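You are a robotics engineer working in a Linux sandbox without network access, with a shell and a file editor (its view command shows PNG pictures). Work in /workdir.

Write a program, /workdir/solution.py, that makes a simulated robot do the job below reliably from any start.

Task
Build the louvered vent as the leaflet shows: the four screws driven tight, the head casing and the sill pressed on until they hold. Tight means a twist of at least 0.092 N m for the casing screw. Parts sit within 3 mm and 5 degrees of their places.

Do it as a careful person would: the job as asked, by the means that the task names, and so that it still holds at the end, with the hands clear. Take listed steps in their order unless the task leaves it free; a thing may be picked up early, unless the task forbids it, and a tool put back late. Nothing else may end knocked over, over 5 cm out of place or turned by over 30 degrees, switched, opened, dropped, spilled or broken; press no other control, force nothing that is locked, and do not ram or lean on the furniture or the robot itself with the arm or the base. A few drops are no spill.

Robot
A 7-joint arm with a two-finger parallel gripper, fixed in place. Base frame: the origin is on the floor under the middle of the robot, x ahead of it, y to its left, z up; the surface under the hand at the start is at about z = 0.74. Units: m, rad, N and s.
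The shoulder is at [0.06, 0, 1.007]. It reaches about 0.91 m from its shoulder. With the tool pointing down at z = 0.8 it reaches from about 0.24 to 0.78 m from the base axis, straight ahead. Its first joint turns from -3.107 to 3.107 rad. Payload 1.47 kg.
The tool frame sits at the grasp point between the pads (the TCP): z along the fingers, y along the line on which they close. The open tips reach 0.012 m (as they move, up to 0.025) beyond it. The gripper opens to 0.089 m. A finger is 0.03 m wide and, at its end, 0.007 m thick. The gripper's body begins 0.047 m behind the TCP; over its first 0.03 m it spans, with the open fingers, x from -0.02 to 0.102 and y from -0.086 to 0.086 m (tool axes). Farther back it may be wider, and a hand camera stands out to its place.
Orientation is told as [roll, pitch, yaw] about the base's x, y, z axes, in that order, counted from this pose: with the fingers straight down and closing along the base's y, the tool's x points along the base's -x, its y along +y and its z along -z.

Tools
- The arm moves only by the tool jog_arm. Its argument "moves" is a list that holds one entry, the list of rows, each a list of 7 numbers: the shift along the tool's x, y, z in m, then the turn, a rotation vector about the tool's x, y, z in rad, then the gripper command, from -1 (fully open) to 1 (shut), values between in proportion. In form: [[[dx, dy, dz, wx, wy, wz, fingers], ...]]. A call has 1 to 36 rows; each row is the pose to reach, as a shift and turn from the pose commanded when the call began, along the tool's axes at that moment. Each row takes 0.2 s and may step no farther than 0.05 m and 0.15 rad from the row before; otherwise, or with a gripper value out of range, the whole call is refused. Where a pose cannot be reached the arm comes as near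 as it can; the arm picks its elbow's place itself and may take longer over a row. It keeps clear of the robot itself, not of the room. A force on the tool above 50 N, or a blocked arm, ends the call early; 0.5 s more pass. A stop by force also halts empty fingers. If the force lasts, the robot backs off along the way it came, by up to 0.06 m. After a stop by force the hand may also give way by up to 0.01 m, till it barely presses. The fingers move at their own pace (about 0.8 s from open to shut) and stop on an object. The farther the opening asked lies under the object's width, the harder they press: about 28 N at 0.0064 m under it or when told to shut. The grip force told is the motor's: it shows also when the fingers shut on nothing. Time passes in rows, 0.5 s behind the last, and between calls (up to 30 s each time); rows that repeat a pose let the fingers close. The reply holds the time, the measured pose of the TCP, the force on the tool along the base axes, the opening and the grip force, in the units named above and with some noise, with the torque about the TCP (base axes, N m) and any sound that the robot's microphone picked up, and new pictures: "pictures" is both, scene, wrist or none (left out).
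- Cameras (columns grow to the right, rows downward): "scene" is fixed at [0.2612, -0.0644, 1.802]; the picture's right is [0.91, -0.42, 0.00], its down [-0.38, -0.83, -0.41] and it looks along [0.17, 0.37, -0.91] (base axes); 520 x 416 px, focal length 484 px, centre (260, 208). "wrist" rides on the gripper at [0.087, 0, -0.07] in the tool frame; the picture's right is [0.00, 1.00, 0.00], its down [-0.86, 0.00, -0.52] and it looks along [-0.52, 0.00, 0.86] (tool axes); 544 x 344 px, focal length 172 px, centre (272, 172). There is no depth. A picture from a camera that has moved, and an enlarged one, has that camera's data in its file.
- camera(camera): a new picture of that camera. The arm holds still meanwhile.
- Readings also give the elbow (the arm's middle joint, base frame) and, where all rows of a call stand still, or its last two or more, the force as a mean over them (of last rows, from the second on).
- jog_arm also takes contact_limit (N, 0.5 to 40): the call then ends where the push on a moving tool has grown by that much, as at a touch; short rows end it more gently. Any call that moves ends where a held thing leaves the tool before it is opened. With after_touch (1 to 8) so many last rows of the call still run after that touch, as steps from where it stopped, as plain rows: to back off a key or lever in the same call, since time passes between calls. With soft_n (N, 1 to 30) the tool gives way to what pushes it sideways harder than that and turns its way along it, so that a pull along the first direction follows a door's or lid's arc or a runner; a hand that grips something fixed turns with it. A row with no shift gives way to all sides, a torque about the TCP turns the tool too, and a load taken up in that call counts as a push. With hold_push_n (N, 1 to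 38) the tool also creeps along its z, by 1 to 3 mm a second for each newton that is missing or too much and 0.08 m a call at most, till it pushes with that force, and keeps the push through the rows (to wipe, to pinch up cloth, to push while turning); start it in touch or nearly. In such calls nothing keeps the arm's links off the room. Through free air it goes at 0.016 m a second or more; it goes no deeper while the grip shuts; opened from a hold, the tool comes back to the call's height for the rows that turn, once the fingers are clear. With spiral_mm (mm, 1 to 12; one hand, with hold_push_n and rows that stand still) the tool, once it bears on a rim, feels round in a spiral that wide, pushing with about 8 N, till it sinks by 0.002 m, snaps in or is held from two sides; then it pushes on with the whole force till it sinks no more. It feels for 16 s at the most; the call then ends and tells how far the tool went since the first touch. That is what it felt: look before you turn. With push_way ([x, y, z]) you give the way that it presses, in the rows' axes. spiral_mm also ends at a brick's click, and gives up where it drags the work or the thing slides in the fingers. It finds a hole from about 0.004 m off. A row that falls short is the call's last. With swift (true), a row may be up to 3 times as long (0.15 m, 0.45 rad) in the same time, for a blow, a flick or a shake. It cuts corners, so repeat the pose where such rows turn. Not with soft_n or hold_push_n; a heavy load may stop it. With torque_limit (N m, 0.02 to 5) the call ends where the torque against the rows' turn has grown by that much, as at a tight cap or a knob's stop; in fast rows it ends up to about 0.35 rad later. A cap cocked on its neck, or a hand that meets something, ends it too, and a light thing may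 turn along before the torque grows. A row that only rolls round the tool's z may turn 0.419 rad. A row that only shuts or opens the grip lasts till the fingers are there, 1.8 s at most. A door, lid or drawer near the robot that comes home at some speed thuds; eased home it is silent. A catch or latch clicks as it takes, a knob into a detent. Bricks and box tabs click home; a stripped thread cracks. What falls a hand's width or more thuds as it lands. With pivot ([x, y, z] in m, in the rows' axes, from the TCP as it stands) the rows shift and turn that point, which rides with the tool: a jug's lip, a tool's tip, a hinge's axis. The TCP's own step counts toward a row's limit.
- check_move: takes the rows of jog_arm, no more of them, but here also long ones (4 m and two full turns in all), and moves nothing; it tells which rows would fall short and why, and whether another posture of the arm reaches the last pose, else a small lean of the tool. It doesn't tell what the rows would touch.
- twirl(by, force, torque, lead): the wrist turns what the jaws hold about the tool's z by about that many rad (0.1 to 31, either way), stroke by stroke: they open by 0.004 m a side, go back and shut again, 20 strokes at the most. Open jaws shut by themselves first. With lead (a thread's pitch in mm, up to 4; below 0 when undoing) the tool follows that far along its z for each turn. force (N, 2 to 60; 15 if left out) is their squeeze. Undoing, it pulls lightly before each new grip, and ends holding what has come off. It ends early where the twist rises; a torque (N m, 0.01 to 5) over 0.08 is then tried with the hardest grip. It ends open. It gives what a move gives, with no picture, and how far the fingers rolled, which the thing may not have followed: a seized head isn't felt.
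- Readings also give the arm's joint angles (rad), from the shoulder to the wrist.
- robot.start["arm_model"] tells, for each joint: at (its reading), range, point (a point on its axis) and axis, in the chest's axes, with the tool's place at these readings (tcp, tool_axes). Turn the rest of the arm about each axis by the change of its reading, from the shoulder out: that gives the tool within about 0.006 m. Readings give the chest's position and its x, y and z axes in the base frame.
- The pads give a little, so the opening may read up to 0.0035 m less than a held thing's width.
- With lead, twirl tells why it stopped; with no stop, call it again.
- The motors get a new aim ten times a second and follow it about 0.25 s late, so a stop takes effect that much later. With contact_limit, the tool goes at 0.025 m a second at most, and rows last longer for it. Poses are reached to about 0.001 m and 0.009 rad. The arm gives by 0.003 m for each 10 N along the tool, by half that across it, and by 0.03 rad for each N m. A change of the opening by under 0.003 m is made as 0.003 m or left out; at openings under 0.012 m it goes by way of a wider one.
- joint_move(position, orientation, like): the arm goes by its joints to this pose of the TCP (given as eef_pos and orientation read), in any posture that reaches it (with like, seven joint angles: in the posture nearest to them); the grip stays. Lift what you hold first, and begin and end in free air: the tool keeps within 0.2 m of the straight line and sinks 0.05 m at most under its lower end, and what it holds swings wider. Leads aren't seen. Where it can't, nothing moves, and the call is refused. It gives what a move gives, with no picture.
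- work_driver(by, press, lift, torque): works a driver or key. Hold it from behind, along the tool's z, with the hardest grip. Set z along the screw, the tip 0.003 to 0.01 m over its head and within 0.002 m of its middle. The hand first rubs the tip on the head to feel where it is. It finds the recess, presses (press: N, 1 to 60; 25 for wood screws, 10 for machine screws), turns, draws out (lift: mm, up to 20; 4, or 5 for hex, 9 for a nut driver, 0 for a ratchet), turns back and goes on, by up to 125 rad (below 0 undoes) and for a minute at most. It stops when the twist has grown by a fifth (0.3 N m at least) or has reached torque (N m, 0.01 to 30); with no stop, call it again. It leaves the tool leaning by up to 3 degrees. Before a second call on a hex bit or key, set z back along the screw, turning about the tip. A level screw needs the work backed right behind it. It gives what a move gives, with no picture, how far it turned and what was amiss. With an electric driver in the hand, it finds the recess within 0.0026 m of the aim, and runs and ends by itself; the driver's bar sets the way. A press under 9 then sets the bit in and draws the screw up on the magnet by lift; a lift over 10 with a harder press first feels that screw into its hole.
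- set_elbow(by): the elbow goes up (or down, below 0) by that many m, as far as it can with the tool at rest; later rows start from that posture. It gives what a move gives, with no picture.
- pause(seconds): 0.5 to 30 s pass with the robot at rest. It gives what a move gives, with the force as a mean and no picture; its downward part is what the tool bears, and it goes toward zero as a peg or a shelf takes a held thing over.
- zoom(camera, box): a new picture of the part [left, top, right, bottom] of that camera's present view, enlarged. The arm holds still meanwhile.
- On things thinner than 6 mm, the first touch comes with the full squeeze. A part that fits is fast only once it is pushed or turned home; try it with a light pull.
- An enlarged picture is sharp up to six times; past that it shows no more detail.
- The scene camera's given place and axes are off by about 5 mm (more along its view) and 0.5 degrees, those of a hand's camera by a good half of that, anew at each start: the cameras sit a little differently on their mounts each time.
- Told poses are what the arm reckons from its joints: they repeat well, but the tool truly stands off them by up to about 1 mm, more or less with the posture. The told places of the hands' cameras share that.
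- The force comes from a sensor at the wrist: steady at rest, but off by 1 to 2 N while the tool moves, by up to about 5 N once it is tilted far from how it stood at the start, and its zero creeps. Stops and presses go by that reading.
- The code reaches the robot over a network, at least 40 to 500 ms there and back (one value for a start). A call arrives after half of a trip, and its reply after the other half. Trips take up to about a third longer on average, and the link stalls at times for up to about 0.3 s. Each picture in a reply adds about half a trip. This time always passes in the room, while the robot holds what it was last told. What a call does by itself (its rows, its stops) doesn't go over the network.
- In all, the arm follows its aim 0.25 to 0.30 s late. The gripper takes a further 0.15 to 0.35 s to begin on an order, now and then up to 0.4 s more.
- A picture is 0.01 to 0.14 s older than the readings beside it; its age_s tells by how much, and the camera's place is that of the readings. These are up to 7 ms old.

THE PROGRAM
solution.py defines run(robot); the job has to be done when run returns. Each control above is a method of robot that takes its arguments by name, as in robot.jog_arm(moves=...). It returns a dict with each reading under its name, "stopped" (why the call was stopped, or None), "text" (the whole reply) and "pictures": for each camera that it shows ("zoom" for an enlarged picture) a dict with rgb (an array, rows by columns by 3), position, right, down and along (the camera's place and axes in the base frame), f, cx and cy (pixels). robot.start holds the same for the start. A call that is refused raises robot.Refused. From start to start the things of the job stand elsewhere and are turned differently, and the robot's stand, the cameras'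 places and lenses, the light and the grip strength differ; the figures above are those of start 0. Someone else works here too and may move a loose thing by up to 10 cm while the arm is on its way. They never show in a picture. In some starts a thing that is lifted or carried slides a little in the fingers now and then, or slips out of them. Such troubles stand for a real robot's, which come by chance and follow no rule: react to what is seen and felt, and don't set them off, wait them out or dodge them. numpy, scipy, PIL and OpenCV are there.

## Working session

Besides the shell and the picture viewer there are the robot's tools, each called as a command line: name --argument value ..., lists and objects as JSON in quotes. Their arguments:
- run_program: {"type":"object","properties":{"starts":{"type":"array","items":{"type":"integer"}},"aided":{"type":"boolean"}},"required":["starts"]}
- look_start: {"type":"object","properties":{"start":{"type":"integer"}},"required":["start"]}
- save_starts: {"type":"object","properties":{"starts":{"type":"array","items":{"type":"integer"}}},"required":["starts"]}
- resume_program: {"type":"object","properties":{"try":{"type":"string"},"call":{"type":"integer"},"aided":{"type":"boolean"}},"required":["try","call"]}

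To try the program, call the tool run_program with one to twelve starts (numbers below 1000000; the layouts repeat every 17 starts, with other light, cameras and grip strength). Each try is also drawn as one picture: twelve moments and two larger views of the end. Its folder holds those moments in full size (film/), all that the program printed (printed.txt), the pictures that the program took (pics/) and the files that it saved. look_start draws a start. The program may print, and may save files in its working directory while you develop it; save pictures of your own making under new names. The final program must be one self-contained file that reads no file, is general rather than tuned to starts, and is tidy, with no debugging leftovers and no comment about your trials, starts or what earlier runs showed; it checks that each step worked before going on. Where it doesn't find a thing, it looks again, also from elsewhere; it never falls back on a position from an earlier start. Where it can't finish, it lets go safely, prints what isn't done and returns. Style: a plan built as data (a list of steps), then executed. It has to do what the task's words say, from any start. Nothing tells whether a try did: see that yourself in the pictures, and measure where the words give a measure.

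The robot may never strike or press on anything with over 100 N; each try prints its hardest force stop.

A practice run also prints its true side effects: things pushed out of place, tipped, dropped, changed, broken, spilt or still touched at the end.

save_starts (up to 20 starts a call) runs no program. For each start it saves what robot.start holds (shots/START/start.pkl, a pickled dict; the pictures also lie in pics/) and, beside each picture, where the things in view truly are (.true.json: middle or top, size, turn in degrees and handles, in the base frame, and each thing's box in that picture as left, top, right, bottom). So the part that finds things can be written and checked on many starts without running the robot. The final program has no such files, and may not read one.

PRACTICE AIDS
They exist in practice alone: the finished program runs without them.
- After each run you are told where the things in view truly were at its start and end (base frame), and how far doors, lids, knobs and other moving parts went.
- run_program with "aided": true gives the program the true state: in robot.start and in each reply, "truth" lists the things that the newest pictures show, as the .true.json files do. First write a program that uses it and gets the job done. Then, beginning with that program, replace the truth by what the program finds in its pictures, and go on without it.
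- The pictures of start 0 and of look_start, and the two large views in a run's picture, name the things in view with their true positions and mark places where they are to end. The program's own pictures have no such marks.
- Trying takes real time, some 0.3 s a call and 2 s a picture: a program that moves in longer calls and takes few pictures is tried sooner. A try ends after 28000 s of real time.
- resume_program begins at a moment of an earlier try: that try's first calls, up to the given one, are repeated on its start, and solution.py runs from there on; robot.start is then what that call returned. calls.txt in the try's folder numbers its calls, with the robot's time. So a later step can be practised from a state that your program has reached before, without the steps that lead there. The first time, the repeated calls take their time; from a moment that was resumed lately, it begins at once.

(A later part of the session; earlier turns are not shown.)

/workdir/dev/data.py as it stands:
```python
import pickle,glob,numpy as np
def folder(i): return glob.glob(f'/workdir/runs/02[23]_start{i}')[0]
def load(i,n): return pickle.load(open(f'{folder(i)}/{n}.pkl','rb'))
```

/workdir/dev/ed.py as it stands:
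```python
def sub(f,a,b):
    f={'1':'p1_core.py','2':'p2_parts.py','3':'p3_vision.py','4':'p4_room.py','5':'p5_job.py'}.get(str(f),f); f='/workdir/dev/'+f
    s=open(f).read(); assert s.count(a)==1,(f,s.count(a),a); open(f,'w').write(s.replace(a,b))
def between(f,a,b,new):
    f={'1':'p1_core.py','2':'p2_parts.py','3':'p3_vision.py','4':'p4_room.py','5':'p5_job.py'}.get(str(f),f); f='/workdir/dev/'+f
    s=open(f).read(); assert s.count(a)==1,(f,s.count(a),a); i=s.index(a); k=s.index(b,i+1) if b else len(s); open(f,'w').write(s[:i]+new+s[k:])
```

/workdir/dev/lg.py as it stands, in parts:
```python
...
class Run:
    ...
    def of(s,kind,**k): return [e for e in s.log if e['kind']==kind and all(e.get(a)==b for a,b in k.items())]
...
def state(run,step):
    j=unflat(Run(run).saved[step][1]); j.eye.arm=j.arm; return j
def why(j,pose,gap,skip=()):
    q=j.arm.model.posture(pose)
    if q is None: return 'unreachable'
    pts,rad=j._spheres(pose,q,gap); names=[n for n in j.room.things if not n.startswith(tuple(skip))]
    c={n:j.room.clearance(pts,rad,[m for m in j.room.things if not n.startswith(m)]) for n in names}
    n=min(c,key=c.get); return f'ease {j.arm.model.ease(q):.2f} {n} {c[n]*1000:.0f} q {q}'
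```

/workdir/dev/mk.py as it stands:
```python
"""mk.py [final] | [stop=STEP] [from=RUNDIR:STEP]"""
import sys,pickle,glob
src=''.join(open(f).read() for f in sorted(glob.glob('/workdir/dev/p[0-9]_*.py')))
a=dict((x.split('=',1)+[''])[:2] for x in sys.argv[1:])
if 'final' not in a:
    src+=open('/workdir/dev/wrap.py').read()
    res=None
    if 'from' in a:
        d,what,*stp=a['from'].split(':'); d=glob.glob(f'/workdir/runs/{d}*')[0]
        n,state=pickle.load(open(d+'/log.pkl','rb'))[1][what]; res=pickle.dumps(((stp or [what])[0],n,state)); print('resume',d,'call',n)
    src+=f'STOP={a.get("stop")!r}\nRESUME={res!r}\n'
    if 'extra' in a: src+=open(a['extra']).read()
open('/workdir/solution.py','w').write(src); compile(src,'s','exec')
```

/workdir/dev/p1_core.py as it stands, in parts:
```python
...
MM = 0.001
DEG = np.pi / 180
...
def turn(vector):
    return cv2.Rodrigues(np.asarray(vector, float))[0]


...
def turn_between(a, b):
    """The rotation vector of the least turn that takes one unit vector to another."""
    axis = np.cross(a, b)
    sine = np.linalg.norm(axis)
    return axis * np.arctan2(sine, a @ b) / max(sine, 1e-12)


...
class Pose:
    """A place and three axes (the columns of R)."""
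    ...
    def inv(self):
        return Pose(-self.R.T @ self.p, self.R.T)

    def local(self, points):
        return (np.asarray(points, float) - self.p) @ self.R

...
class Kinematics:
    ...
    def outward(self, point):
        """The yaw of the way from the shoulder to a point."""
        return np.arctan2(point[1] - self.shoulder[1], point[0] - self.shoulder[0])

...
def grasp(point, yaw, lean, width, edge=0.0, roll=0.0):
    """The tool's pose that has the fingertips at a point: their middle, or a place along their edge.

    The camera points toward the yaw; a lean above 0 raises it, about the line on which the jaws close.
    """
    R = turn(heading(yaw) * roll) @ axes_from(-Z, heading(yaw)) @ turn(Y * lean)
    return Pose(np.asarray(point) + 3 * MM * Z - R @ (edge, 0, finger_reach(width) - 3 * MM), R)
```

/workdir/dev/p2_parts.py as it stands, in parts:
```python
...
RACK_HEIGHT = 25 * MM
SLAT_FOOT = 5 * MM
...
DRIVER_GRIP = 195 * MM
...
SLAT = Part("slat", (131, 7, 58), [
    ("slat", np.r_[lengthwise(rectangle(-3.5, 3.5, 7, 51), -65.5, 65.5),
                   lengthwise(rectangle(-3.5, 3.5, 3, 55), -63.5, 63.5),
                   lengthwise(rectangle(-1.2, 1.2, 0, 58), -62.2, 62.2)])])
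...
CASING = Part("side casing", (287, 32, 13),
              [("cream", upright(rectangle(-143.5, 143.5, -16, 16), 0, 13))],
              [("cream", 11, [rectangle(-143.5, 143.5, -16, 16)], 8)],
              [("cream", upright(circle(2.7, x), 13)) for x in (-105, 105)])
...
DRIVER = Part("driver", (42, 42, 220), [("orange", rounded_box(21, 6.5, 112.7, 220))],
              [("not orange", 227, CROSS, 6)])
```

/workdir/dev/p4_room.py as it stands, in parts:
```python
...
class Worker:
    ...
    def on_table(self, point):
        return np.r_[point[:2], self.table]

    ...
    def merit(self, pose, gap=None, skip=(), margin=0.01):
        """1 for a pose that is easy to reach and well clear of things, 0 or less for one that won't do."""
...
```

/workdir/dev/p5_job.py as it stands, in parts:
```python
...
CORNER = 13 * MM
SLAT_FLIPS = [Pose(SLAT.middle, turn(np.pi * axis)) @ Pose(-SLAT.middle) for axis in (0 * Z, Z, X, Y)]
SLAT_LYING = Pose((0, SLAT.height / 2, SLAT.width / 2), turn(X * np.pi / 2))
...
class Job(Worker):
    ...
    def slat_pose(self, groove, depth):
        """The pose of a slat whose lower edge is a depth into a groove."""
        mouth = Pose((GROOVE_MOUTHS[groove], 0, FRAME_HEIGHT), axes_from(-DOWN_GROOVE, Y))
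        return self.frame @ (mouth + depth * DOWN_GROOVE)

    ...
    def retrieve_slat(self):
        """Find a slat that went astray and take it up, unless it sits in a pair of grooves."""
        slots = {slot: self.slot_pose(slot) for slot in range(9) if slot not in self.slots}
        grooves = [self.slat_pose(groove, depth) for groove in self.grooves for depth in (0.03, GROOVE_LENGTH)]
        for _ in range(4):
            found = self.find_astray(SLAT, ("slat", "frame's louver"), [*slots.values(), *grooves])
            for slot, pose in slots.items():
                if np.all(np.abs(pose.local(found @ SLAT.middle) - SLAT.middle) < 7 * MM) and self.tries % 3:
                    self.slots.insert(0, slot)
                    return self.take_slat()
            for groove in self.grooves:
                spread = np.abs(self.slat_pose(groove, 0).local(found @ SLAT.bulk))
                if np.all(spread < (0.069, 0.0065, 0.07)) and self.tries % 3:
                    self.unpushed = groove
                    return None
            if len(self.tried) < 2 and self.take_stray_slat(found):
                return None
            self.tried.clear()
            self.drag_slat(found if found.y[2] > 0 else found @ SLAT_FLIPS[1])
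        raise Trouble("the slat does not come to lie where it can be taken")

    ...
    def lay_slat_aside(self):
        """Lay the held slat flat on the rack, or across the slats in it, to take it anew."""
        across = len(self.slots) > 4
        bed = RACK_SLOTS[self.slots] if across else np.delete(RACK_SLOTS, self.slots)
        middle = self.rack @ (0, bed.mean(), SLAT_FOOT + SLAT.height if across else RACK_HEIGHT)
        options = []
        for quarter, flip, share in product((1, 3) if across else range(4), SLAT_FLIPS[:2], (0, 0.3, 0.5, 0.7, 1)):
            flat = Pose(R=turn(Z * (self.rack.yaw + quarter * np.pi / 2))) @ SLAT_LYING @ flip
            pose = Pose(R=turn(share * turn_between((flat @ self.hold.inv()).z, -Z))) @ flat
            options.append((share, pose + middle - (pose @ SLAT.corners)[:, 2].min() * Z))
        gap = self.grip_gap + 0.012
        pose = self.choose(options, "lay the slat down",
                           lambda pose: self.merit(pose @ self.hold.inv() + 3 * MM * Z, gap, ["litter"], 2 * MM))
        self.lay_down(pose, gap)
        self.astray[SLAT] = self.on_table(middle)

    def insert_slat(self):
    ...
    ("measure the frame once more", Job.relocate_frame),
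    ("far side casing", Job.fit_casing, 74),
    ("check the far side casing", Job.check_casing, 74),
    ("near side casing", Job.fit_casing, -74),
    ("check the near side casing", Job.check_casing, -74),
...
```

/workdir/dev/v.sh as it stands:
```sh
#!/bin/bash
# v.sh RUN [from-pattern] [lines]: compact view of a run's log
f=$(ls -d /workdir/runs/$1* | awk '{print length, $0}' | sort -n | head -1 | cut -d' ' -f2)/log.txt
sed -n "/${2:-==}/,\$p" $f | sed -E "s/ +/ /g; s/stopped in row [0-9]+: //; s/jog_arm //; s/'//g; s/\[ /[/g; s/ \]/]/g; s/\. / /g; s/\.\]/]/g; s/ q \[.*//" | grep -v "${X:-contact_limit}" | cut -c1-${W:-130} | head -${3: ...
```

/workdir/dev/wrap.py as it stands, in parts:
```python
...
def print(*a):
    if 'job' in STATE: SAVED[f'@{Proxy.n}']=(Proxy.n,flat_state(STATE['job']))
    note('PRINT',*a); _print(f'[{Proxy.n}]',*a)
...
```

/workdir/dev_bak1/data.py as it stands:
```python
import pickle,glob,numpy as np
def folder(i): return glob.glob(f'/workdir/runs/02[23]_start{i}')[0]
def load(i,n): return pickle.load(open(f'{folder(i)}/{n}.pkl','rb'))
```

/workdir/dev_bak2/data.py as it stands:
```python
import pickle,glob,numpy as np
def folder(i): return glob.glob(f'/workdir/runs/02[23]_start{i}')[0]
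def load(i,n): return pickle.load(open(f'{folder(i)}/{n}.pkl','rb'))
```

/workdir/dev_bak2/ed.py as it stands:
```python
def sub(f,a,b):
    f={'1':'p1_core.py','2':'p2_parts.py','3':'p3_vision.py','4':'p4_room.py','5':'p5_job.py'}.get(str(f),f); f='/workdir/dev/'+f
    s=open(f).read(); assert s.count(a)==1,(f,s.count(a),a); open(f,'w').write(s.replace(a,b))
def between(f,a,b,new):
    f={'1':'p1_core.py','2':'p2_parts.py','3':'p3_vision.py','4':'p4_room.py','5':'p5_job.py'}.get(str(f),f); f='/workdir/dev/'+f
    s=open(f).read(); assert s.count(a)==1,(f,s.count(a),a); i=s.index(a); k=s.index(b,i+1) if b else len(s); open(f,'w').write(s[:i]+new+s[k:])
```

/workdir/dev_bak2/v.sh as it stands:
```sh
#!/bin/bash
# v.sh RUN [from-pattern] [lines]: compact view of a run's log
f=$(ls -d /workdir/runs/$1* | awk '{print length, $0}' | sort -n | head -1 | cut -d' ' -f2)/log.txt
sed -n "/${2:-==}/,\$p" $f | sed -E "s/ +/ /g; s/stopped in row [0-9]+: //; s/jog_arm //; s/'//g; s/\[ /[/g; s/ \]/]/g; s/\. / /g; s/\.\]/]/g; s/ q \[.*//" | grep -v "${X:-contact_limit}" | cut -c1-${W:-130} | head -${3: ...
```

View /workdir/pics/a.png

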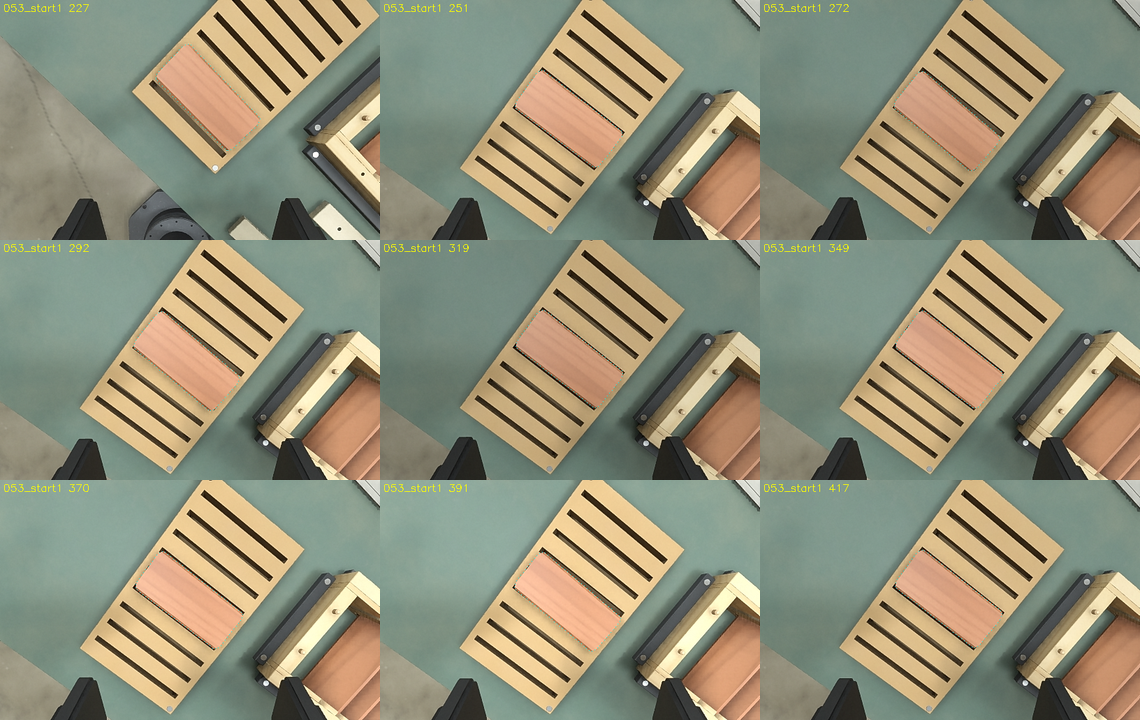

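```bash
cd /workdir/dev && cat > t41.py <<'E'
exec(open('/workdir/dev/off.py').read())
j=state('053_start1','slat 9')
for roll in (0,10,15,20,25,30):
  for lean in (0,20):
    out=[]
    for depth in (24,18,14,10):
        best=[]
        for yaw in (0,np.pi):
            r=roll*(1 if yaw==0 else -1)
            for sg in (1,-1):
                width=SLAT.height*np.cos(roll*DEG)
                hand=SLAT_LYING.inv()@grasp(np.array([0,0,1-roll/2])*MM,yaw,lean*DEG,width,-CORNER*np.sign(lean),sg*r*DEG)
                g=j.slat_pose(0,depth*MM)@hand
                best.append((j.merit(g,width+6*MM,['litter'],2*MM),why(j,g,width+6*MM,['litter']).split(' q ')[0]))
        out.append(max(best)[1])
    print(roll,lean,out)
E
python3 t41.py
```

```text
0 0 ['ease 0.60 frame -7', 'ease 0.62 frame -3', 'ease 0.63 frame -3', 'ease 0.64 frame -1']
0 20 ['unreachable', 'unreachable', 'unreachable', 'unreachable']
10 0 ['ease 0.78 frame 3', 'ease 0.79 frame 6', 'ease 0.80 frame 9', 'ease 0.81 frame 12']
10 20 ['ease 0.82 frame 2', 'ease 0.82 frame 5', 'ease 0.82 frame 5', 'ease 0.82 frame 7']
15 0 ['ease 0.85 frame 8', 'ease 0.86 frame 12', 'ease 0.87 frame 15', "ease 0.88 frame's louver 1 17"]
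15 20 ['ease 0.72 frame 6', 'ease 0.72 frame 8', 'ease 0.72 frame 9', 'ease 0.72 frame 12']
20 0 ['ease 0.92 frame 13', "ease 0.93 frame's louver 2 15", "ease 0.94 frame's louver 1 17", "ease 0.94 frame's louver 1 17"]
20 20 ['ease 0.62 frame 9', 'ease 0.62 frame 12', 'ease 0.62 frame 15', "ease 0.62 frame's louver 1 17"]
25 0 ["ease 0.93 frame's louver 2 8", "ease 0.93 frame's louver 2 10", "ease 0.93 frame's louver 2 12", "ease 0.94 frame's louver 2 15"]
25 20 ["ease 0.52 frame's louver 2 9", "ease 0.52 frame's louver 2 10", "ease 0.52 frame's louver 2 12", "ease 0.52 frame's louver 2 15"]
30 0 ["ease 0.85 frame's louver 2 4", "ease 0.86 frame's louver 2 5", "ease 0.86 frame's louver 2 7", "ease 0.86 frame's louver 2 11"]
30 20 ["ease 0.42 frame's louver 2 4", "ease 0.43 frame's louver 2 5", "ease 0.43 frame's louver 2 8", "ease 0.43 frame's louver 2 11"]
```

```bash
cd /workdir/dev && cat > e_.py <<'E'
from ed import *
sub(5,'''                if np.all(np.abs(pose.local(found @ SLAT.middle) - SLAT.middle) < 7 * MM) and self.tries % 3:
''','''                if np.all(np.abs(pose.local(found @ SLAT.bulk) - SLAT.middle) < SLAT.half + 0.01) and self.tries % 3:
''')
sub(5,'''        """Lay the held slat flat on the rack, or across the slats in it, to take it anew."""''','''        """Lay the held slat flat on the rack, or across the slats in it, with an edge standing out for a new grip."""''')
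between(5,'''        middle = self.rack @ (0, bed.mean()''','''        gap = self.grip_gap + 0.012''','''        level, rim = (SLAT_FOOT + SLAT.height, 0.04) if across else (RACK_HEIGHT, 0.055)
        options = []
        for side, quarter, flip, share in product((1, -1), (1, 3), SLAT_FLIPS[:2], (0, 0.3, 0.5, 0.7, 1)):
            middle = self.rack @ (side * rim * (share == 0), bed.mean(), level)
            flat = Pose(R=turn(Z * (self.rack.yaw + quarter * np.pi / 2))) @ SLAT_LYING @ flip
            pose = Pose(R=turn(share * turn_between((flat @ self.hold.inv()).z, -Z))) @ flat
            options.append((share - np.linalg.norm(middle - self.frame.p), pose + middle - (pose @ SLAT.corners)[:, 2].min() * Z))
''')
sub(5,"        self.astray[SLAT] = self.on_table(middle)\n","        self.astray[SLAT] = self.on_table(pose @ SLAT.middle)\n")
E
python3 e_.py; cat > t42.py <<'E'
exec(open('/workdir/dev/off.py').read())
j=state('053_start2','@589'); middle=j.driver@(DRIVER_GRIP*Z); print(j.driver.p,np.degrees(j.driver.yaw),j.arm.model.outward(middle)/DEG)
for side in range(4):
  for skew in (0,10,-10):
    o=[]
    for lean in (-60,-50,-40,-30):
        g=Pose(middle,grasp(middle,j.driver.yaw+(90*side+skew)*DEG,lean*DEG,DRIVER.width).R)
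        o.append('/'.join(why(j,g+r*Z,0.07,['driver']).split(' q ')[0].replace('unreachable','-').replace('ease ','') for r in (0,0.09)))
    print(side,skew,o)
j=state('053_start7','near side casing'); r=Run('053_start7'); e=[e for e in r.of('fit',part='side casing') if e['n']>245][0]; pose=Pose(*e['out']); print(pose.p,pose.yaw/DEG,j.arm.model.shoulder)
for off in (15,40,-15,-40,-80,80):
    print(off,[why(j,grasp(pose@(side*off*MM,0,MM+lean*CORNER),pose.yaw+(side<0)*np.pi,lean,CASING.width),0.048,['table','litter']) for side in (1,-1) for lean in (0,)])
E
python3 t42.py; ./v.sh 053_start2 "== stand screw 4" 60 | grep -E "fit screw|shut|PRINT|feel" | cut -c1-120 | head -40
```

```text
[0.9 0.3 0.7] 65.4872455854914 19.83072780743425
0 0 ['-/-', '-/-', '-/-', '-/-']
0 10 ['-/-', '-/-', '-/-', '-/-']
0 -10 ['-/-', '-/-', '-/-', '-/-']
1 0 ['0.12 leaflet 25/-', '-/-', '-/-', '-/-']
1 10 ['0.39 leaflet 28/0.30 leaflet 62', '0.24 leaflet 33/-0.09 leaflet 66', '-/-', '-/-']
1 -10 ['-/-', '-/-', '-/-', '-/-']
2 0 ['0.05 hand driver 14/-', '-/-', '-/-', '-/-']
2 10 ['-/-', '-/-', '-/-', '-/-']
2 -10 ['0.37 hand driver 15/0.27 hand driver 77', '0.20 hand driver 15/-', '-/-', '-/-']
3 0 ['-/-', '-/-', '-/-', '-/-']
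3 10 ['-/-', '-/-', '-/-', '-/-']
3 -10 ['-/-', '-/-', '-/-', '-/-']
[0.3 0.2 0.7] 135.47532637856668 [ 0.1 -0.   1. ]
15 ['ease -0.13 robot -7 q [ 0.6 -0.1  0.   2.9 -0.   0.4 -1.7]', 'ease -0.11 robot 4 q [ 0.5 -0.1  0.   2.9 -0.   0.4  1.3]']
40 ['ease -0.14 robot -12 q [ 0.7 -0.1  0.   2.9 -0.   0.4 -1.6]', 'ease -0.09 robot 8 q [ 0.5 -0.1  0.   2.8 -0.   0.4  1.2]']
-15 ['ease -0.11 robot 4 q [ 0.5 -0.1  0.   2.9 -0.   0.4 -1.8]', 'ease -0.13 robot -7 q [ 0.6 -0.1  0.   2.9 -0.   0.4  1.4]']
-40 ['ease -0.09 robot 8 q [ 0.5 -0.1  0.   2.8 -0.   0.4 -1.9]', 'ease -0.14 robot -12 q [ 0.7 -0.1  0.   2.9 -0.   0.4  1.5]']
-80 ['ease -0.04 robot 22 q [ 0.3 -0.   0.   2.8 -0.   0.4 -2. ]', 'ease -0.14 robot -9 q [ 0.9 -0.1  0.   2.9 -0.   0.4  1.6]']
80 ['ease -0.14 robot -9 q [ 0.9 -0.1  0.   2.9 -0.   0.4 -1.5]', 'ease -0.04 robot 23 q [ 0.3 -0.   0.   2.8 -0.   0.4  1.1]']
[447] fit screw share 0.00 at [218.2 -229.6 0] d [0 0 0] [0 0 0]
[447] fit screw share 0.00 at [197.6 -219.1 0] d [0 0 0] [0 0 0]
[450] fit screw share 0.87 at [464.3 38.6 0] d [1 -0.1 0] [0 0 1.1]
[450] fit screw share 0.61 at [445.4 25.8 0] d [-0.8 -0.3 0] [0 0 1.2]
[456] fit screw share 0.61 at [464 38.2 0] d [0.5 0.2 0] [0 0 -0.5]
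[458] feel short 4.2 tcp [461 36.1 29.4]
[460] shut screw True 8.8 tool z [53 36 -77]
[461] TRUTH shut screw d(tool) [-0.3 1.6 1.2] tilt 84 exp 0 dyaw 15 gap 8.8
[464] TRUTH refit screw d(tool) [-1.4 0.2 1.6] tilt 84 exp 0 dyaw 14 gap 8.8
[465] feel short 4.2 tcp [337.5 76.3 29.2]
[470] fit screw share 0.90 at [337.6 80.8 0] d [0.3 0.5 0] [0 0 -0.7]
[470] fit screw share 0.48 at [338.3 57.8 0] d [-0.3 -0 0] [0 0 -2.2]
[478] fit screw share 0.57 at [338.1 81 0] d [-0.2 0.5 0] [0 0 -0.3]
[480] feel short 3.9 tcp [338.8 76.6 29.1]
[482] shut screw True 8.8 tool z [-2 64 -77]
[483] TRUTH shut screw d(tool) [-1.6 0.5 0.3] tilt 84 exp 0 dyaw 14 gap 8.8
[486] TRUTH refit screw d(tool) [-1.7 -0.4 1] tilt 84 exp 0 dyaw 14 gap 8.8
[487] feel short 3.6 tcp [215 36.3 30]
[492] fit screw share 1.00 at [211.8 38.4 0] d [0.1 -0 0] [0 0 -1.9]
[492] fit screw share 0.47 at [231.9 26.9 0] d [-0.2 1.1 0] [0 0 -3.2]
[496] fit screw share 0.87 at [211.6 38.7 0] d [-0.3 0.1 0] [0 0 -0.3]
[498] feel short 3.8 tcp [211 38.9 25.8]
[500] shut screw True 8.8 tool z [-0 -0 -100]
[501] TRUTH shut screw d(tool) [1.1 0.3 1.7] tilt 84 exp 0 dyaw 22 gap 8.8
[504] TRUTH refit screw d(tool) [0.6 -0.4 2.1] tilt 84 exp 0 dyaw 22 gap 8.8
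[505] feel short 3.6 tcp [211.9 -3.8 25.3]
[510] fit screw share 1.00 at [212.2 -4 0] d [0.4 0.2 0] [0 0 -1.5]
[510] fit screw share 0.53 at [232.4 -15.2 0] d [-0.5 0.5 0] [0 0 -1.9]
[514] fit screw share 0.80 at [211.8 -3.6 0] d [-0.5 0.2 0] [0 0 -0.3]
[516] feel short 3.5 tcp [211.7 -2.7 25.5]
[518] shut screw True 8.8 tool z [-0 -0 -100]
[519] TRUTH shut screw d(tool) [0.7 0.3 1.8] tilt 84 exp 0 dyaw 23 gap 8.8
[522] TRUTH refit screw d(tool) [1.8 -0.3 1.6] tilt 84 exp 0 dyaw 23 gap 8.8
[523] feel short 3.2 tcp [212 -46.5 25.2]
[528] fit screw share 1.00 at [212.1 -47.1 0] d [0.5 0.3 0] [0 0 -1.1]
[528] fit screw share 0.48 at [232.5 -58 0] d [-0.6 0.1 0] [0 0 -1]
[532] fit screw share 0.91 at [212.5 -47.1 0] d [0.4 0.2 0] [0 0 -0.9]
[534] feel short 3.5 tcp [213.2 -47.2 25.5]
[536] shut screw True 8.8 tool z [-0 0 -100]
[537] TRUTH shut screw d(tool) [0.5 0.1 1.6] tilt 84 exp 0 dyaw 21 gap 8.8
```

```bash
cd /workdir/dev && wc -l p1_core.py p2_parts.py p3_vision.py p4_room.py p5_job.py wrap.py mk.py off.py && cat p1_core.py
```

```text
   336 p1_core.py
   133 p2_parts.py
   402 p3_vision.py
   376 p4_room.py
   781 p5_job.py
   153 wrap.py
    13 mk.py
    28 off.py
  2222 total
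from collections import defaultdict, namedtuple
from contextlib import contextmanager, suppress
from itertools import product

import cv2
import numpy as np
from scipy import ndimage
from scipy.optimize import least_squares
from scipy.spatial.transform import Rotation

X, Y, Z = np.eye(3)
MM = 0.001
DEG = np.pi / 180
TOOL_DOWN = np.diag([-1.0, 1.0, -1.0])


class Trouble(Exception):
    """A step could not be done."""


# ---------------------------------------------------------------- geometry

def unit(v):
    v = np.asarray(v, float)
    return v / np.linalg.norm(v)


def turn(vector):
    return cv2.Rodrigues(np.asarray(vector, float))[0]


def turn_of(R):
    return Rotation.from_matrix(R).as_rotvec()


def turn_between(a, b):
    """The rotation vector of the least turn that takes one unit vector to another."""
    axis = np.cross(a, b)
    sine = np.linalg.norm(axis)
    return axis * np.arctan2(sine, a @ b) / max(sine, 1e-12)


def heading(yaw):
    return np.array([np.cos(yaw), np.sin(yaw), 0.0])


def axes_from(z, x):
    """Axes whose z is given and whose x lies as near to x as it can."""
    z = unit(z)
    x = unit(x - z * (x @ z))
    return np.column_stack([x, np.cross(z, x), z])


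class Pose:
    """A place and three axes (the columns of R)."""

    def __init__(self, p=(0, 0, 0), R=np.eye(3)):
        self.p, self.R = np.array(p, float), np.array(R, float)

    @staticmethod
    def flat(x, y, z, yaw):
        return Pose((x, y, z), turn(Z * yaw))

    def __matmul__(self, other):
        if isinstance(other, Pose):
            return Pose(self.p + self.R @ other.p, self.R @ other.R)
        return self.p + np.asarray(other, float) @ self.R.T

    def __add__(self, shift):
        return Pose(self.p + shift, self.R)

    def __sub__(self, shift):
        return Pose(self.p - shift, self.R)

    def inv(self):
        return Pose(-self.R.T @ self.p, self.R.T)

    def local(self, points):
        return (np.asarray(points, float) - self.p) @ self.R

    def toward(self, other, share):
        spin = turn_of(self.R.T @ other.R)
        return Pose(self.p + share * (other.p - self.p), self.R @ turn(share * spin))

    def gap_to(self, other):
        """The distance and the angle between two poses."""
        return np.linalg.norm(other.p - self.p), np.linalg.norm(turn_of(self.R.T @ other.R))

    x = property(lambda self: self.R[:, 0])
    y = property(lambda self: self.R[:, 1])
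    z = property(lambda self: self.R[:, 2])
    yaw = property(lambda self: np.arctan2(self.R[1, 0], self.R[0, 0]))


# ---------------------------------------------------------------- the arm

class Kinematics:
    """The arm's joints, as robot.start tells them."""

    def __init__(self, start):
        model = start["arm_model"]
        chest = Pose(start["chest position"], np.array(start["chest axes"]).T)
        self.at = np.array(model["at"])
        self.low, self.high = np.array(model["range"]).T
        self.points = chest @ np.array(model["point"])
        self.axes = np.array([chest.R @ unit(a) for a in model["axis"]])
        tool_axes = Rotation.from_matrix(np.array(model["tool_axes"]).T).as_matrix()
        self.tool = chest @ Pose(model["tcp"], tool_axes)
        self.shoulder = self.points[1]

    def outward(self, point):
        """The yaw of the way from the shoulder to a point."""
        return np.arctan2(point[1] - self.shoulder[1], point[0] - self.shoulder[0])

    def forward(self, q):
        """The tool's pose, and a point and the axis of each joint."""
        R, t = np.eye(3), np.zeros(3)
        points, axes = np.empty((7, 3)), np.empty((7, 3))
        for i in range(7):
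            points[i], axes[i] = R @ self.points[i] + t, R @ self.axes[i]
            step = turn(self.axes[i] * (q[i] - self.at[i]))
            t = t + R @ (self.points[i] - step @ self.points[i])
            R = R @ step
        return Pose(t, R) @ self.tool, points, axes

    def solve(self, pose, q, rounds=40):
        """Joint angles near q for a pose, the elbow up; None if there are none."""
        q = np.array(q, float)
        free = [0, 1, 3, 4, 5, 6]
        q[2] = 0.0
        for _ in range(rounds):
            tool, points, axes = self.forward(q)
            miss = np.r_[pose.p - tool.p, 0.3 * cv2.Rodrigues(pose.R @ tool.R.T)[0].ravel()]
            if np.linalg.norm(miss) < 1e-4:
                q[6] = (q[6] + np.pi) % (2 * np.pi) - np.pi
                return q
            J = np.r_[np.cross(axes, tool.p - points).T, 0.3 * axes.T][:, free]
            step = np.linalg.solve(J.T @ J + 2e-5 * np.eye(6), J.T @ miss)
            q[free] += step * min(1.0, 0.5 / np.abs(step).max())
            q[3] = max(q[3], 0.42)
        return None

    def posture(self, pose):
        """The joint angles of the arm's usual posture at a pose, or None."""
        wrist = pose.p - 0.25 * pose.z
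        if np.linalg.norm(wrist - self.shoulder) > 0.73:
            return None
        q = np.array([self.outward(wrist), 0.5, 0.0, 1.5, 0.0, 1.1, 0.0])
        tool = self.forward(q)[0]
        q[6] = np.arctan2(pose.x @ tool.y, pose.x @ tool.x)
        return self.solve(pose, q)

    def ease(self, q):
        """How far a posture is from the arm's limits, in rad; below 0 it is out of reach."""
        if q is None:
            return -1.0
        return min((q - self.low).min(), (self.high - q).min(), q[3] - 0.55, 2.75 - q[3],
                   q[5] - 0.15, 1.9 - abs(q[4]))


class Arm:
    """Moves the tool by poses in the base frame."""

    OPEN = 0.089

    def __init__(self, robot):
        self.robot = robot
        self.model = Kinematics(robot.start)
        self.fingers, self.sounds = -1.0, []
        self._read(robot.start)
        self.aim, self.readings = self.tool, 1

    def _read(self, reply):
        self.reply = reply
        R = Rotation.from_euler("xyz", reply["orientation"]).as_matrix() @ TOOL_DOWN
        self.tool = Pose(reply["eef_pos"], R)
        self.q = np.array(reply["joint angles"])
        self.force = np.array(reply["force"])
        self.moment = np.array(reply["moment"])
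        self.gap = reply["finger_gap"]
        self.sounds += [line for line in reply.get("text", "").splitlines() if line.startswith("heard")]

    def _jog(self, poses, **options):
        """One call. Rows count from the commanded pose, which is tracked in self.aim."""
        rows = []
        for pose in poses:
            step = self.aim.inv() @ pose
            rows.append([*map(float, step.p), *map(float, turn_of(step.R)), self.fingers])
        before = self.aim
        self._read(self.robot.jog_arm(moves=[rows], **options))
        distance, angle = self.tool.gap_to(poses[-1])
        yielding = "hold_push_n" in options or "soft_n" in options
        if self.reply["stopped"] and not yielding and "contact_limit" in options:
            way = poses[-1].p - before.p
            share = (self.tool.p - before.p) @ way / max(way @ way, 1e-12)
            self.aim = before.toward(poses[-1], np.clip(share, 0, 1))
            self.readings = min(self.readings, 4)
        elif self.reply["stopped"] or yielding or distance > 0.008 or angle > 0.06:
            self.aim, self.readings = self.tool, 1
        else:
            self.aim = poses[-1]
        return self.reply["stopped"]

    def follow(self, poses, step=0.045, spin=0.14, hold=0, **options):
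        """Go through the poses on straight lines. Tells why the arm was stopped, or None."""
        rows, last = [], self.aim
        for pose in poses:
            distance, angle = last.gap_to(pose)
            count = max(1, int(np.ceil(max(distance / step, angle / spin) - 1e-6)))
            rows += [last.toward(pose, (k + 1) / count) for k in range(count)]
            last = pose
        rows += [last] * hold
        while rows:
            count, spun = 1, 0.0
            while count < min(36, len(rows)) and spun < 2.5:
                spun += rows[count - 1].gap_to(rows[count])[1]
                count += 1
            stopped = self._jog(rows[:count], **options)
            if stopped or self.aim.gap_to(rows[count - 1])[0] > 1e-4:
                return stopped or "fell short"
            rows = rows[count:]
        return None

    def move(self, pose, **options):
        return self.follow([pose], **options)

    def glide(self, poses, **options):
        """A move through free air, whose end also refines the tracked command."""
        stopped = self.follow(poses, **options)
        if stopped:
            raise Trouble(f"the arm was stopped on its way: {stopped}")
        self.readings = min(self.readings + 1, 8)
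        self.aim = self.aim.toward(self.tool, 1 / self.readings)

    def unwinding(self):
        """The postures by which the arm regains its usual one; none if it has not drifted from it."""
        usual = self.model.posture(self.aim)
        if usual is None or np.abs(self.q - usual).max() < 0.6:
            return []
        return np.linspace(self.q, usual, 12)

    def unwind(self):
        orientation = Rotation.from_matrix(self.aim.R @ TOOL_DOWN).as_euler("xyz")
        with suppress(self.robot.Refused):
            self._read(self.robot.joint_move(position=self.aim.p.tolist(), orientation=orientation.tolist(),
                                             like=self.model.posture(self.aim).tolist()))
            self.aim, self.readings = self.tool, 1

    def set_gap(self, gap):
        self.fingers = float(np.clip(1 - 2 * gap / self.OPEN, -1, 1))
        self._jog([self.aim])
        return self.gap

    def rest(self, seconds=0.5):
        self._read(self.robot.pause(seconds=seconds))
        return self.force

    def heard(self, sound):
        """Whether a sound was heard since self.sounds was last cleared."""
        return any(sound in line for line in self.sounds)

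    def bear_down(self, force, rows):
        self.move(self.aim, hold=rows, hold_push_n=force, push_way=(self.aim.R.T @ -Z).tolist())

    def ease_off(self, height, **options):
        """Rise from a push, in which the command lay deeper than the tool."""
        self.move(self.aim + height * Z, **options)
        self.aim, self.readings = self.tool, 1

    def raised(self, pose, height):
        """A pose lifted to a height, and drawn in toward the shoulder as far as the reach demands."""
        inward = unit((self.model.shoulder - pose.p) * (1, 1, 0))
        for draw in np.arange(0, 0.2, 0.02):
            raised = pose + max(0, height - pose.p[2]) * Z + draw * inward
            if raised.gap_to(pose)[0] < 1e-6 or self.model.ease(self.model.posture(raised)) > 0.05:
                return raised
        return pose + max(0, height - pose.p[2]) * Z

    def routes(self, start, goal, height, level):
        """The ways from above one pose to above another: by the joints, or straight with the load kept level."""
        first, last = self.raised(start, height), self.raised(goal, height)
        q0, q1 = self.model.posture(first), self.model.posture(last)
        if q0 is None or q1 is None:
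            return
        if start is self.aim:
            q0[6] += 2 * np.pi * np.round((self.q[6] - q0[6]) / (2 * np.pi))
        distance = first.gap_to(last)[0]
        if not level:
            count = max(1, int(np.abs(q1 - q0).max() / 0.1), int(distance / 0.04))
            yield [first, *(self.model.forward(q0 + (q1 - q0) * k / count)[0] for k in range(1, count)), last]
            return
        change = last.R @ first.R.T
        tilt = turn_between(change[2], Z)
        nearest = Pose(R=change @ turn(-tilt)).yaw
        for twist in (nearest, nearest - np.copysign(2 * np.pi, nearest)):
            count = max(1, int(np.hypot(twist, np.linalg.norm(tilt)) / 0.11), int(distance / 0.025))
            way = [Pose(first.p + share * (last.p - first.p), turn(share * twist * Z) @ turn(share * tilt) @ first.R)
                   for share in np.linspace(0, 1, count + 1)]
            postures = [q0] + [self.model.posture(pose) for pose in way[1:]]
            if all(self.model.ease(q) > 0 for q in postures[1:-1]) and np.abs(np.diff(postures, axis=0)).max() < 0.5:
                yield way


def finger_reach(gap):
    """How far the fingertips reach beyond the TCP."""
    return (25 - 13 * (gap / Arm.OPEN) ** 2.5) * MM


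def hand_blocks(gap):
    """The corners of the two fingers and of the palm, in the tool's axes."""
    finger = np.array([(x * MM, gap / 2 + y * MM, finger_reach(gap) - back * MM)
                       for x in (-16, 16) for y, back in ((0, 0), (8, 0), (0, 60), (22, 60))])
    palm = np.array([(x, y, z) for x in (-28, 30) for y in (-75, 75) for z in (-45, -90)]) * MM
    return finger, finger * (1, -1, 1), palm


def hand_spheres(gap):
    """The hand as spheres in the tool's axes: rows of x, y, z and radius."""
    inner, tip, knuckle = gap / MM / 2, finger_reach(gap) / MM, 48 + 26 * gap / Arm.OPEN
    half = [(x, inner + 3.5, tip - back, 3.5) for x in (-12.5, -6, 0, 6, 12.5) for back in (3.5, 12, 22)]
    half += [(x, inner + 9, tip - back, 4) for x in (-4, 4) for back in (10, 17, 25, 34)]
    half += [(x, y, z, radius) for x in (-7, 7) for y, z, radius in (
        (inner + 8, tip - 48, 9), ((inner + 8 + knuckle) / 2, -36, 11), (knuckle, -45, 12), (knuckle, -62, 12))]
    half += [(x, y, z, 14) for x in (-14, 16) for y in (12, 38) for z in (-59, -80)]
    half += [(-42, 8, -94, 14), (-42, 8, -121, 14), (0, 13, -110, 40), (0, 13, -145, 40), (0, 0, -190, 50),
             (0, 0, -247, 65), (55, 0, -100, 18), (91, 0, -84, 23), (91, 0, -102, 23)]
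    return np.r_[half, np.array(half) * (1, -1, 1, 1)] * MM


def grasp(point, yaw, lean, width, edge=0.0, roll=0.0):
    """The tool's pose that has the fingertips at a point: their middle, or a place along their edge.

    The camera points toward the yaw; a lean above 0 raises it, about the line on which the jaws close.
    """
    R = turn(heading(yaw) * roll) @ axes_from(-Z, heading(yaw)) @ turn(Y * lean)
    return Pose(np.asarray(point) + 3 * MM * Z - R @ (edge, 0, finger_reach(width) - 3 * MM), R)
```

```bash
cd /workdir/dev && cat p2_parts.py
```

```text
# ---------------------------------------------------------------- the parts

# Each material's tone as it differs from the table's: log(red / green), log(blue / green) and
# log(green); then how far the hue and the brightness may stray.
MATERIALS = {
    "table": ((0.0, 0.0, -0.2), 0.055, 1.0),
    "pine": ((0.24, -0.13, 0.45), 0.07, 0.35),
    "cream": ((0.17, -0.02, 0.45), 0.06, 0.4),
    "dark": ((0.39, -0.13, -0.55), 0.11, 0.9),
    "slat": ((0.52, -0.2, -0.1), 0.11, 0.7),
    "steel": ((0.14, 0.1, -0.2), 0.07, 2.0),
    "orange": ((0.85, -0.55, -0.2), 0.33, 1.0),
    "blue": ((-0.35, 0.65, -0.5), 0.3, 1.0),
}


def rectangle(x0, x1, y0, y1):
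    return np.array([(x0, y0), (x1, y0), (x1, y1), (x0, y1)]) * MM


def circle(radius, x=0, y=0):
    angles = np.linspace(0, 2 * np.pi, 16, endpoint=False)
    return (np.c_[np.cos(angles), np.sin(angles)] * radius + (x, y)) * MM


def upright(outline, *heights):
    """The corners of an outline in x and y, set at some heights (mm)."""
    return np.array([(x, y, z * MM) for x, y in outline for z in heights])


def lengthwise(section, *places):
    """The corners of a section in y and z, set at some places along x (mm)."""
    return np.array([(x * MM, y, z) for y, z in section for x in places])


def rounded_box(half, radius, bottom, top):
    """The corners of a square bar with rounded edges (mm)."""
    angles = np.linspace(0, np.pi / 2, 4)
    rings = []
    for angle in angles:
        quarter = (np.c_[np.cos(angles), np.sin(angles)] * np.cos(angle) * radius + half - radius) * MM
        inset = radius * (1 - np.sin(angle))
        rings += [upright(quarter * signs, bottom + inset, top - inset)
                  for signs in ((1, 1), (-1, 1), (-1, -1), (1, -1))]
    return np.vstack(rings)


class Part:
    """A part in its own axes: x along it, z up, the origin under its middle.

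    pieces: (material, corners) of convex pieces, whose outlines are fitted to pictures.
    holes: (material, rim) of holes in it.
    faces: (material, height, outlines, margin) of top faces, by which it is searched for.
    """

    def __init__(self, name, size, pieces, faces=(), holes=()):
        self.name, self.pieces, self.faces, self.holes = name, pieces, faces, holes
        self.length, self.width, self.height = np.array(size) * MM
        self.corners = np.vstack([corners for _, corners in pieces])
        low, high = self.corners.min(0), self.corners.max(0)
        low[2] = min(low[2], 0)
        self.end_for_end = Pose.flat(low[0] + high[0], 0, 0, np.pi)
        self.middle, self.half = (low + high) / 2, (high - low) / 2
        self.box = np.c_[low, high].ravel() / MM
        self.bulk = self.grid(0.025)

    def grid(self, spacing):
        """Points that fill the part's box."""
        ticks = [np.linspace(-half, half, 2 + int(2 * half / spacing)) for half in self.half]
        return self.middle + np.stack(np.meshgrid(*ticks), -1).reshape(-1, 3)


FRAME_HEIGHT = 50 * MM
SCREW_HOLES = np.array([(u, v, 50) for v in (74, -74) for u in (-105, 105)]) * MM
HOLE_SHADE = 0.7 * MM
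PEGS = [(u, side * v) for u, v in ((-156, 30), (-50, 74), (50, 74), (156, 45)) for side in (1, -1)]
FRAME_BOXES = [*((u - 3, u + 3, v - 3, v + 3, 50, 58) for u, v in PEGS),
               *((-165, 165, v - 9, v + 9, 0, 50) for v in (-73, 73)),
               *((u - 9, u + 9, -82, 82, 0, 50) for u in (-156, 156)),
               (-160, 160, -99, -82, 0, 16), (-182, -165, -78, 78, 0, 16)]
GROOVE_MOUTHS = (23.65 + 28 * (np.arange(9) - 4)) * MM
GROOVE_LENGTH = 62.8 * MM
RACK_SLOTS = 28 * (np.arange(9) - 4) * MM
RACK_BOXES = [(-80, 80, -135, 135, 0, 4), (-80, -67.5, -135, 135, 0, 25), (67.5, 80, -135, 135, 0, 25),
              *((-80, 80, max(y - 10, -135), min(y + 10, 135), 0, 25) for y in range(-126, 127, 28))]
RACK_HEIGHT = 25 * MM
SLAT_FOOT = 5 * MM
PEG_HEIGHT = 8 * MM
KEYSTONE = np.array([(-11, -20.5), (11, -20.5), (16.5, 20.5), (-16.5, 20.5)]) * MM
SCREW_HEAD = Pose((0, 0, 4.5 * MM), turn(Y * 5.5 * DEG))
SCREW_TIP = SCREW_HEAD @ Pose((26.2 * MM, 0, 0))
SCREW_STANDS = 15 * MM
DRIVER_FOOT = 7 * MM
STAND_HEIGHT = 70 * MM
CROSS = [rectangle(-6, 6, -1.2, 1.2), rectangle(-1.2, 1.2, -6, 6)]
HAND_DRIVER_FACES = [("not blue", 197, CROSS, 4)]
BIT_SIDE = np.array([(0, 0.5), (3.8, 3.1), (9, 3.2)]) * MM
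DRIVER_GRIP = 195 * MM

FRAME = Part("frame", (330, 164, 50), [("pine", upright(rectangle(-165, 165, -82, 82), 50))], [
    ("pine", 50, [rectangle(-165, 165, -82, -64), rectangle(-165, 165, 64, 82),
                  rectangle(-165, -147, -82, 82), rectangle(147, 165, -82, 82)], 14)])
SLAT = Part("slat", (131, 7, 58), [
    ("slat", np.r_[lengthwise(rectangle(-3.5, 3.5, 7, 51), -65.5, 65.5),
                   lengthwise(rectangle(-3.5, 3.5, 3, 55), -63.5, 63.5),
                   lengthwise(rectangle(-1.2, 1.2, 0, 58), -62.2, 62.2)])])
SLOTTED = np.r_[SLAT.corners[SLAT.corners[:, 2] > 0.02] + SLAT_FOOT * Z, upright(rectangle(-65.5, 65.5, -3.5, 3.5), 25)]
RACK = Part("rack", (131, 231, 63), [("slat", SLOTTED + y * Y) for y in RACK_SLOTS],
            [("slat", 45, [rectangle(-68, 68, y - 6, y + 6) for y in RACK_SLOTS / MM], 16)])
CASING = Part("side casing", (287, 32, 13),
              [("cream", upright(rectangle(-143.5, 143.5, -16, 16), 0, 13))],
              [("cream", 11, [rectangle(-143.5, 143.5, -16, 16)], 8)],
              [("cream", upright(circle(2.7, x), 13)) for x in (-105, 105)])
SILL = Part("sill", (196, 23, 27),
            [("dark", np.r_[upright(rectangle(-98, 98, -11.5, 11.5), 0, 22.5),
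                            upright(rectangle(-98, 98, -7, 7), 27)])],
            [("dark", 18, [rectangle(-98, 98, -12, 12)], 12)])
HEAD = Part("head casing", (196, 41, 30),
            [("cream", np.r_[upright(rectangle(-98, 98, -19.75, 19.75), 0, 16),
                             upright(rectangle(-98, 98, 14.75, 19.75), 26)]),
             ("dark", upright(KEYSTONE, 16, 30))],
            [("cream", 16, [rectangle(-98, -17, -20, 20), rectangle(17, 98, -20, 20)], 8),
             ("dark", 27, [KEYSTONE], 6)])
SCREW = Part("screw", (28.5, 9, 9),
             [("not table", SCREW_HEAD @ np.r_[lengthwise(circle(2.5), -2.9), lengthwise(circle(3.8), -1.3, 2.3)]),
              ("not table", SCREW_HEAD @ np.r_[lengthwise(circle(1.8), 2, 24.5), lengthwise(circle(1), 26.2)])],
             [(material, 3.5, [rectangle(-2.3, 2.3, -4.2, 4.2), rectangle(0, 26, -2, 2)], 4)
              for material in ("thin steel", "not table")])
STANDING_HEAD = Part("screw head", (9, 9, 15), [("not cream", upright(circle(4.4), 10.5, 13.5))])
DRIVER = Part("driver", (42, 42, 220), [("orange", rounded_box(21, 6.5, 112.7, 220))],
              [("not orange", 227, CROSS, 6)])
```

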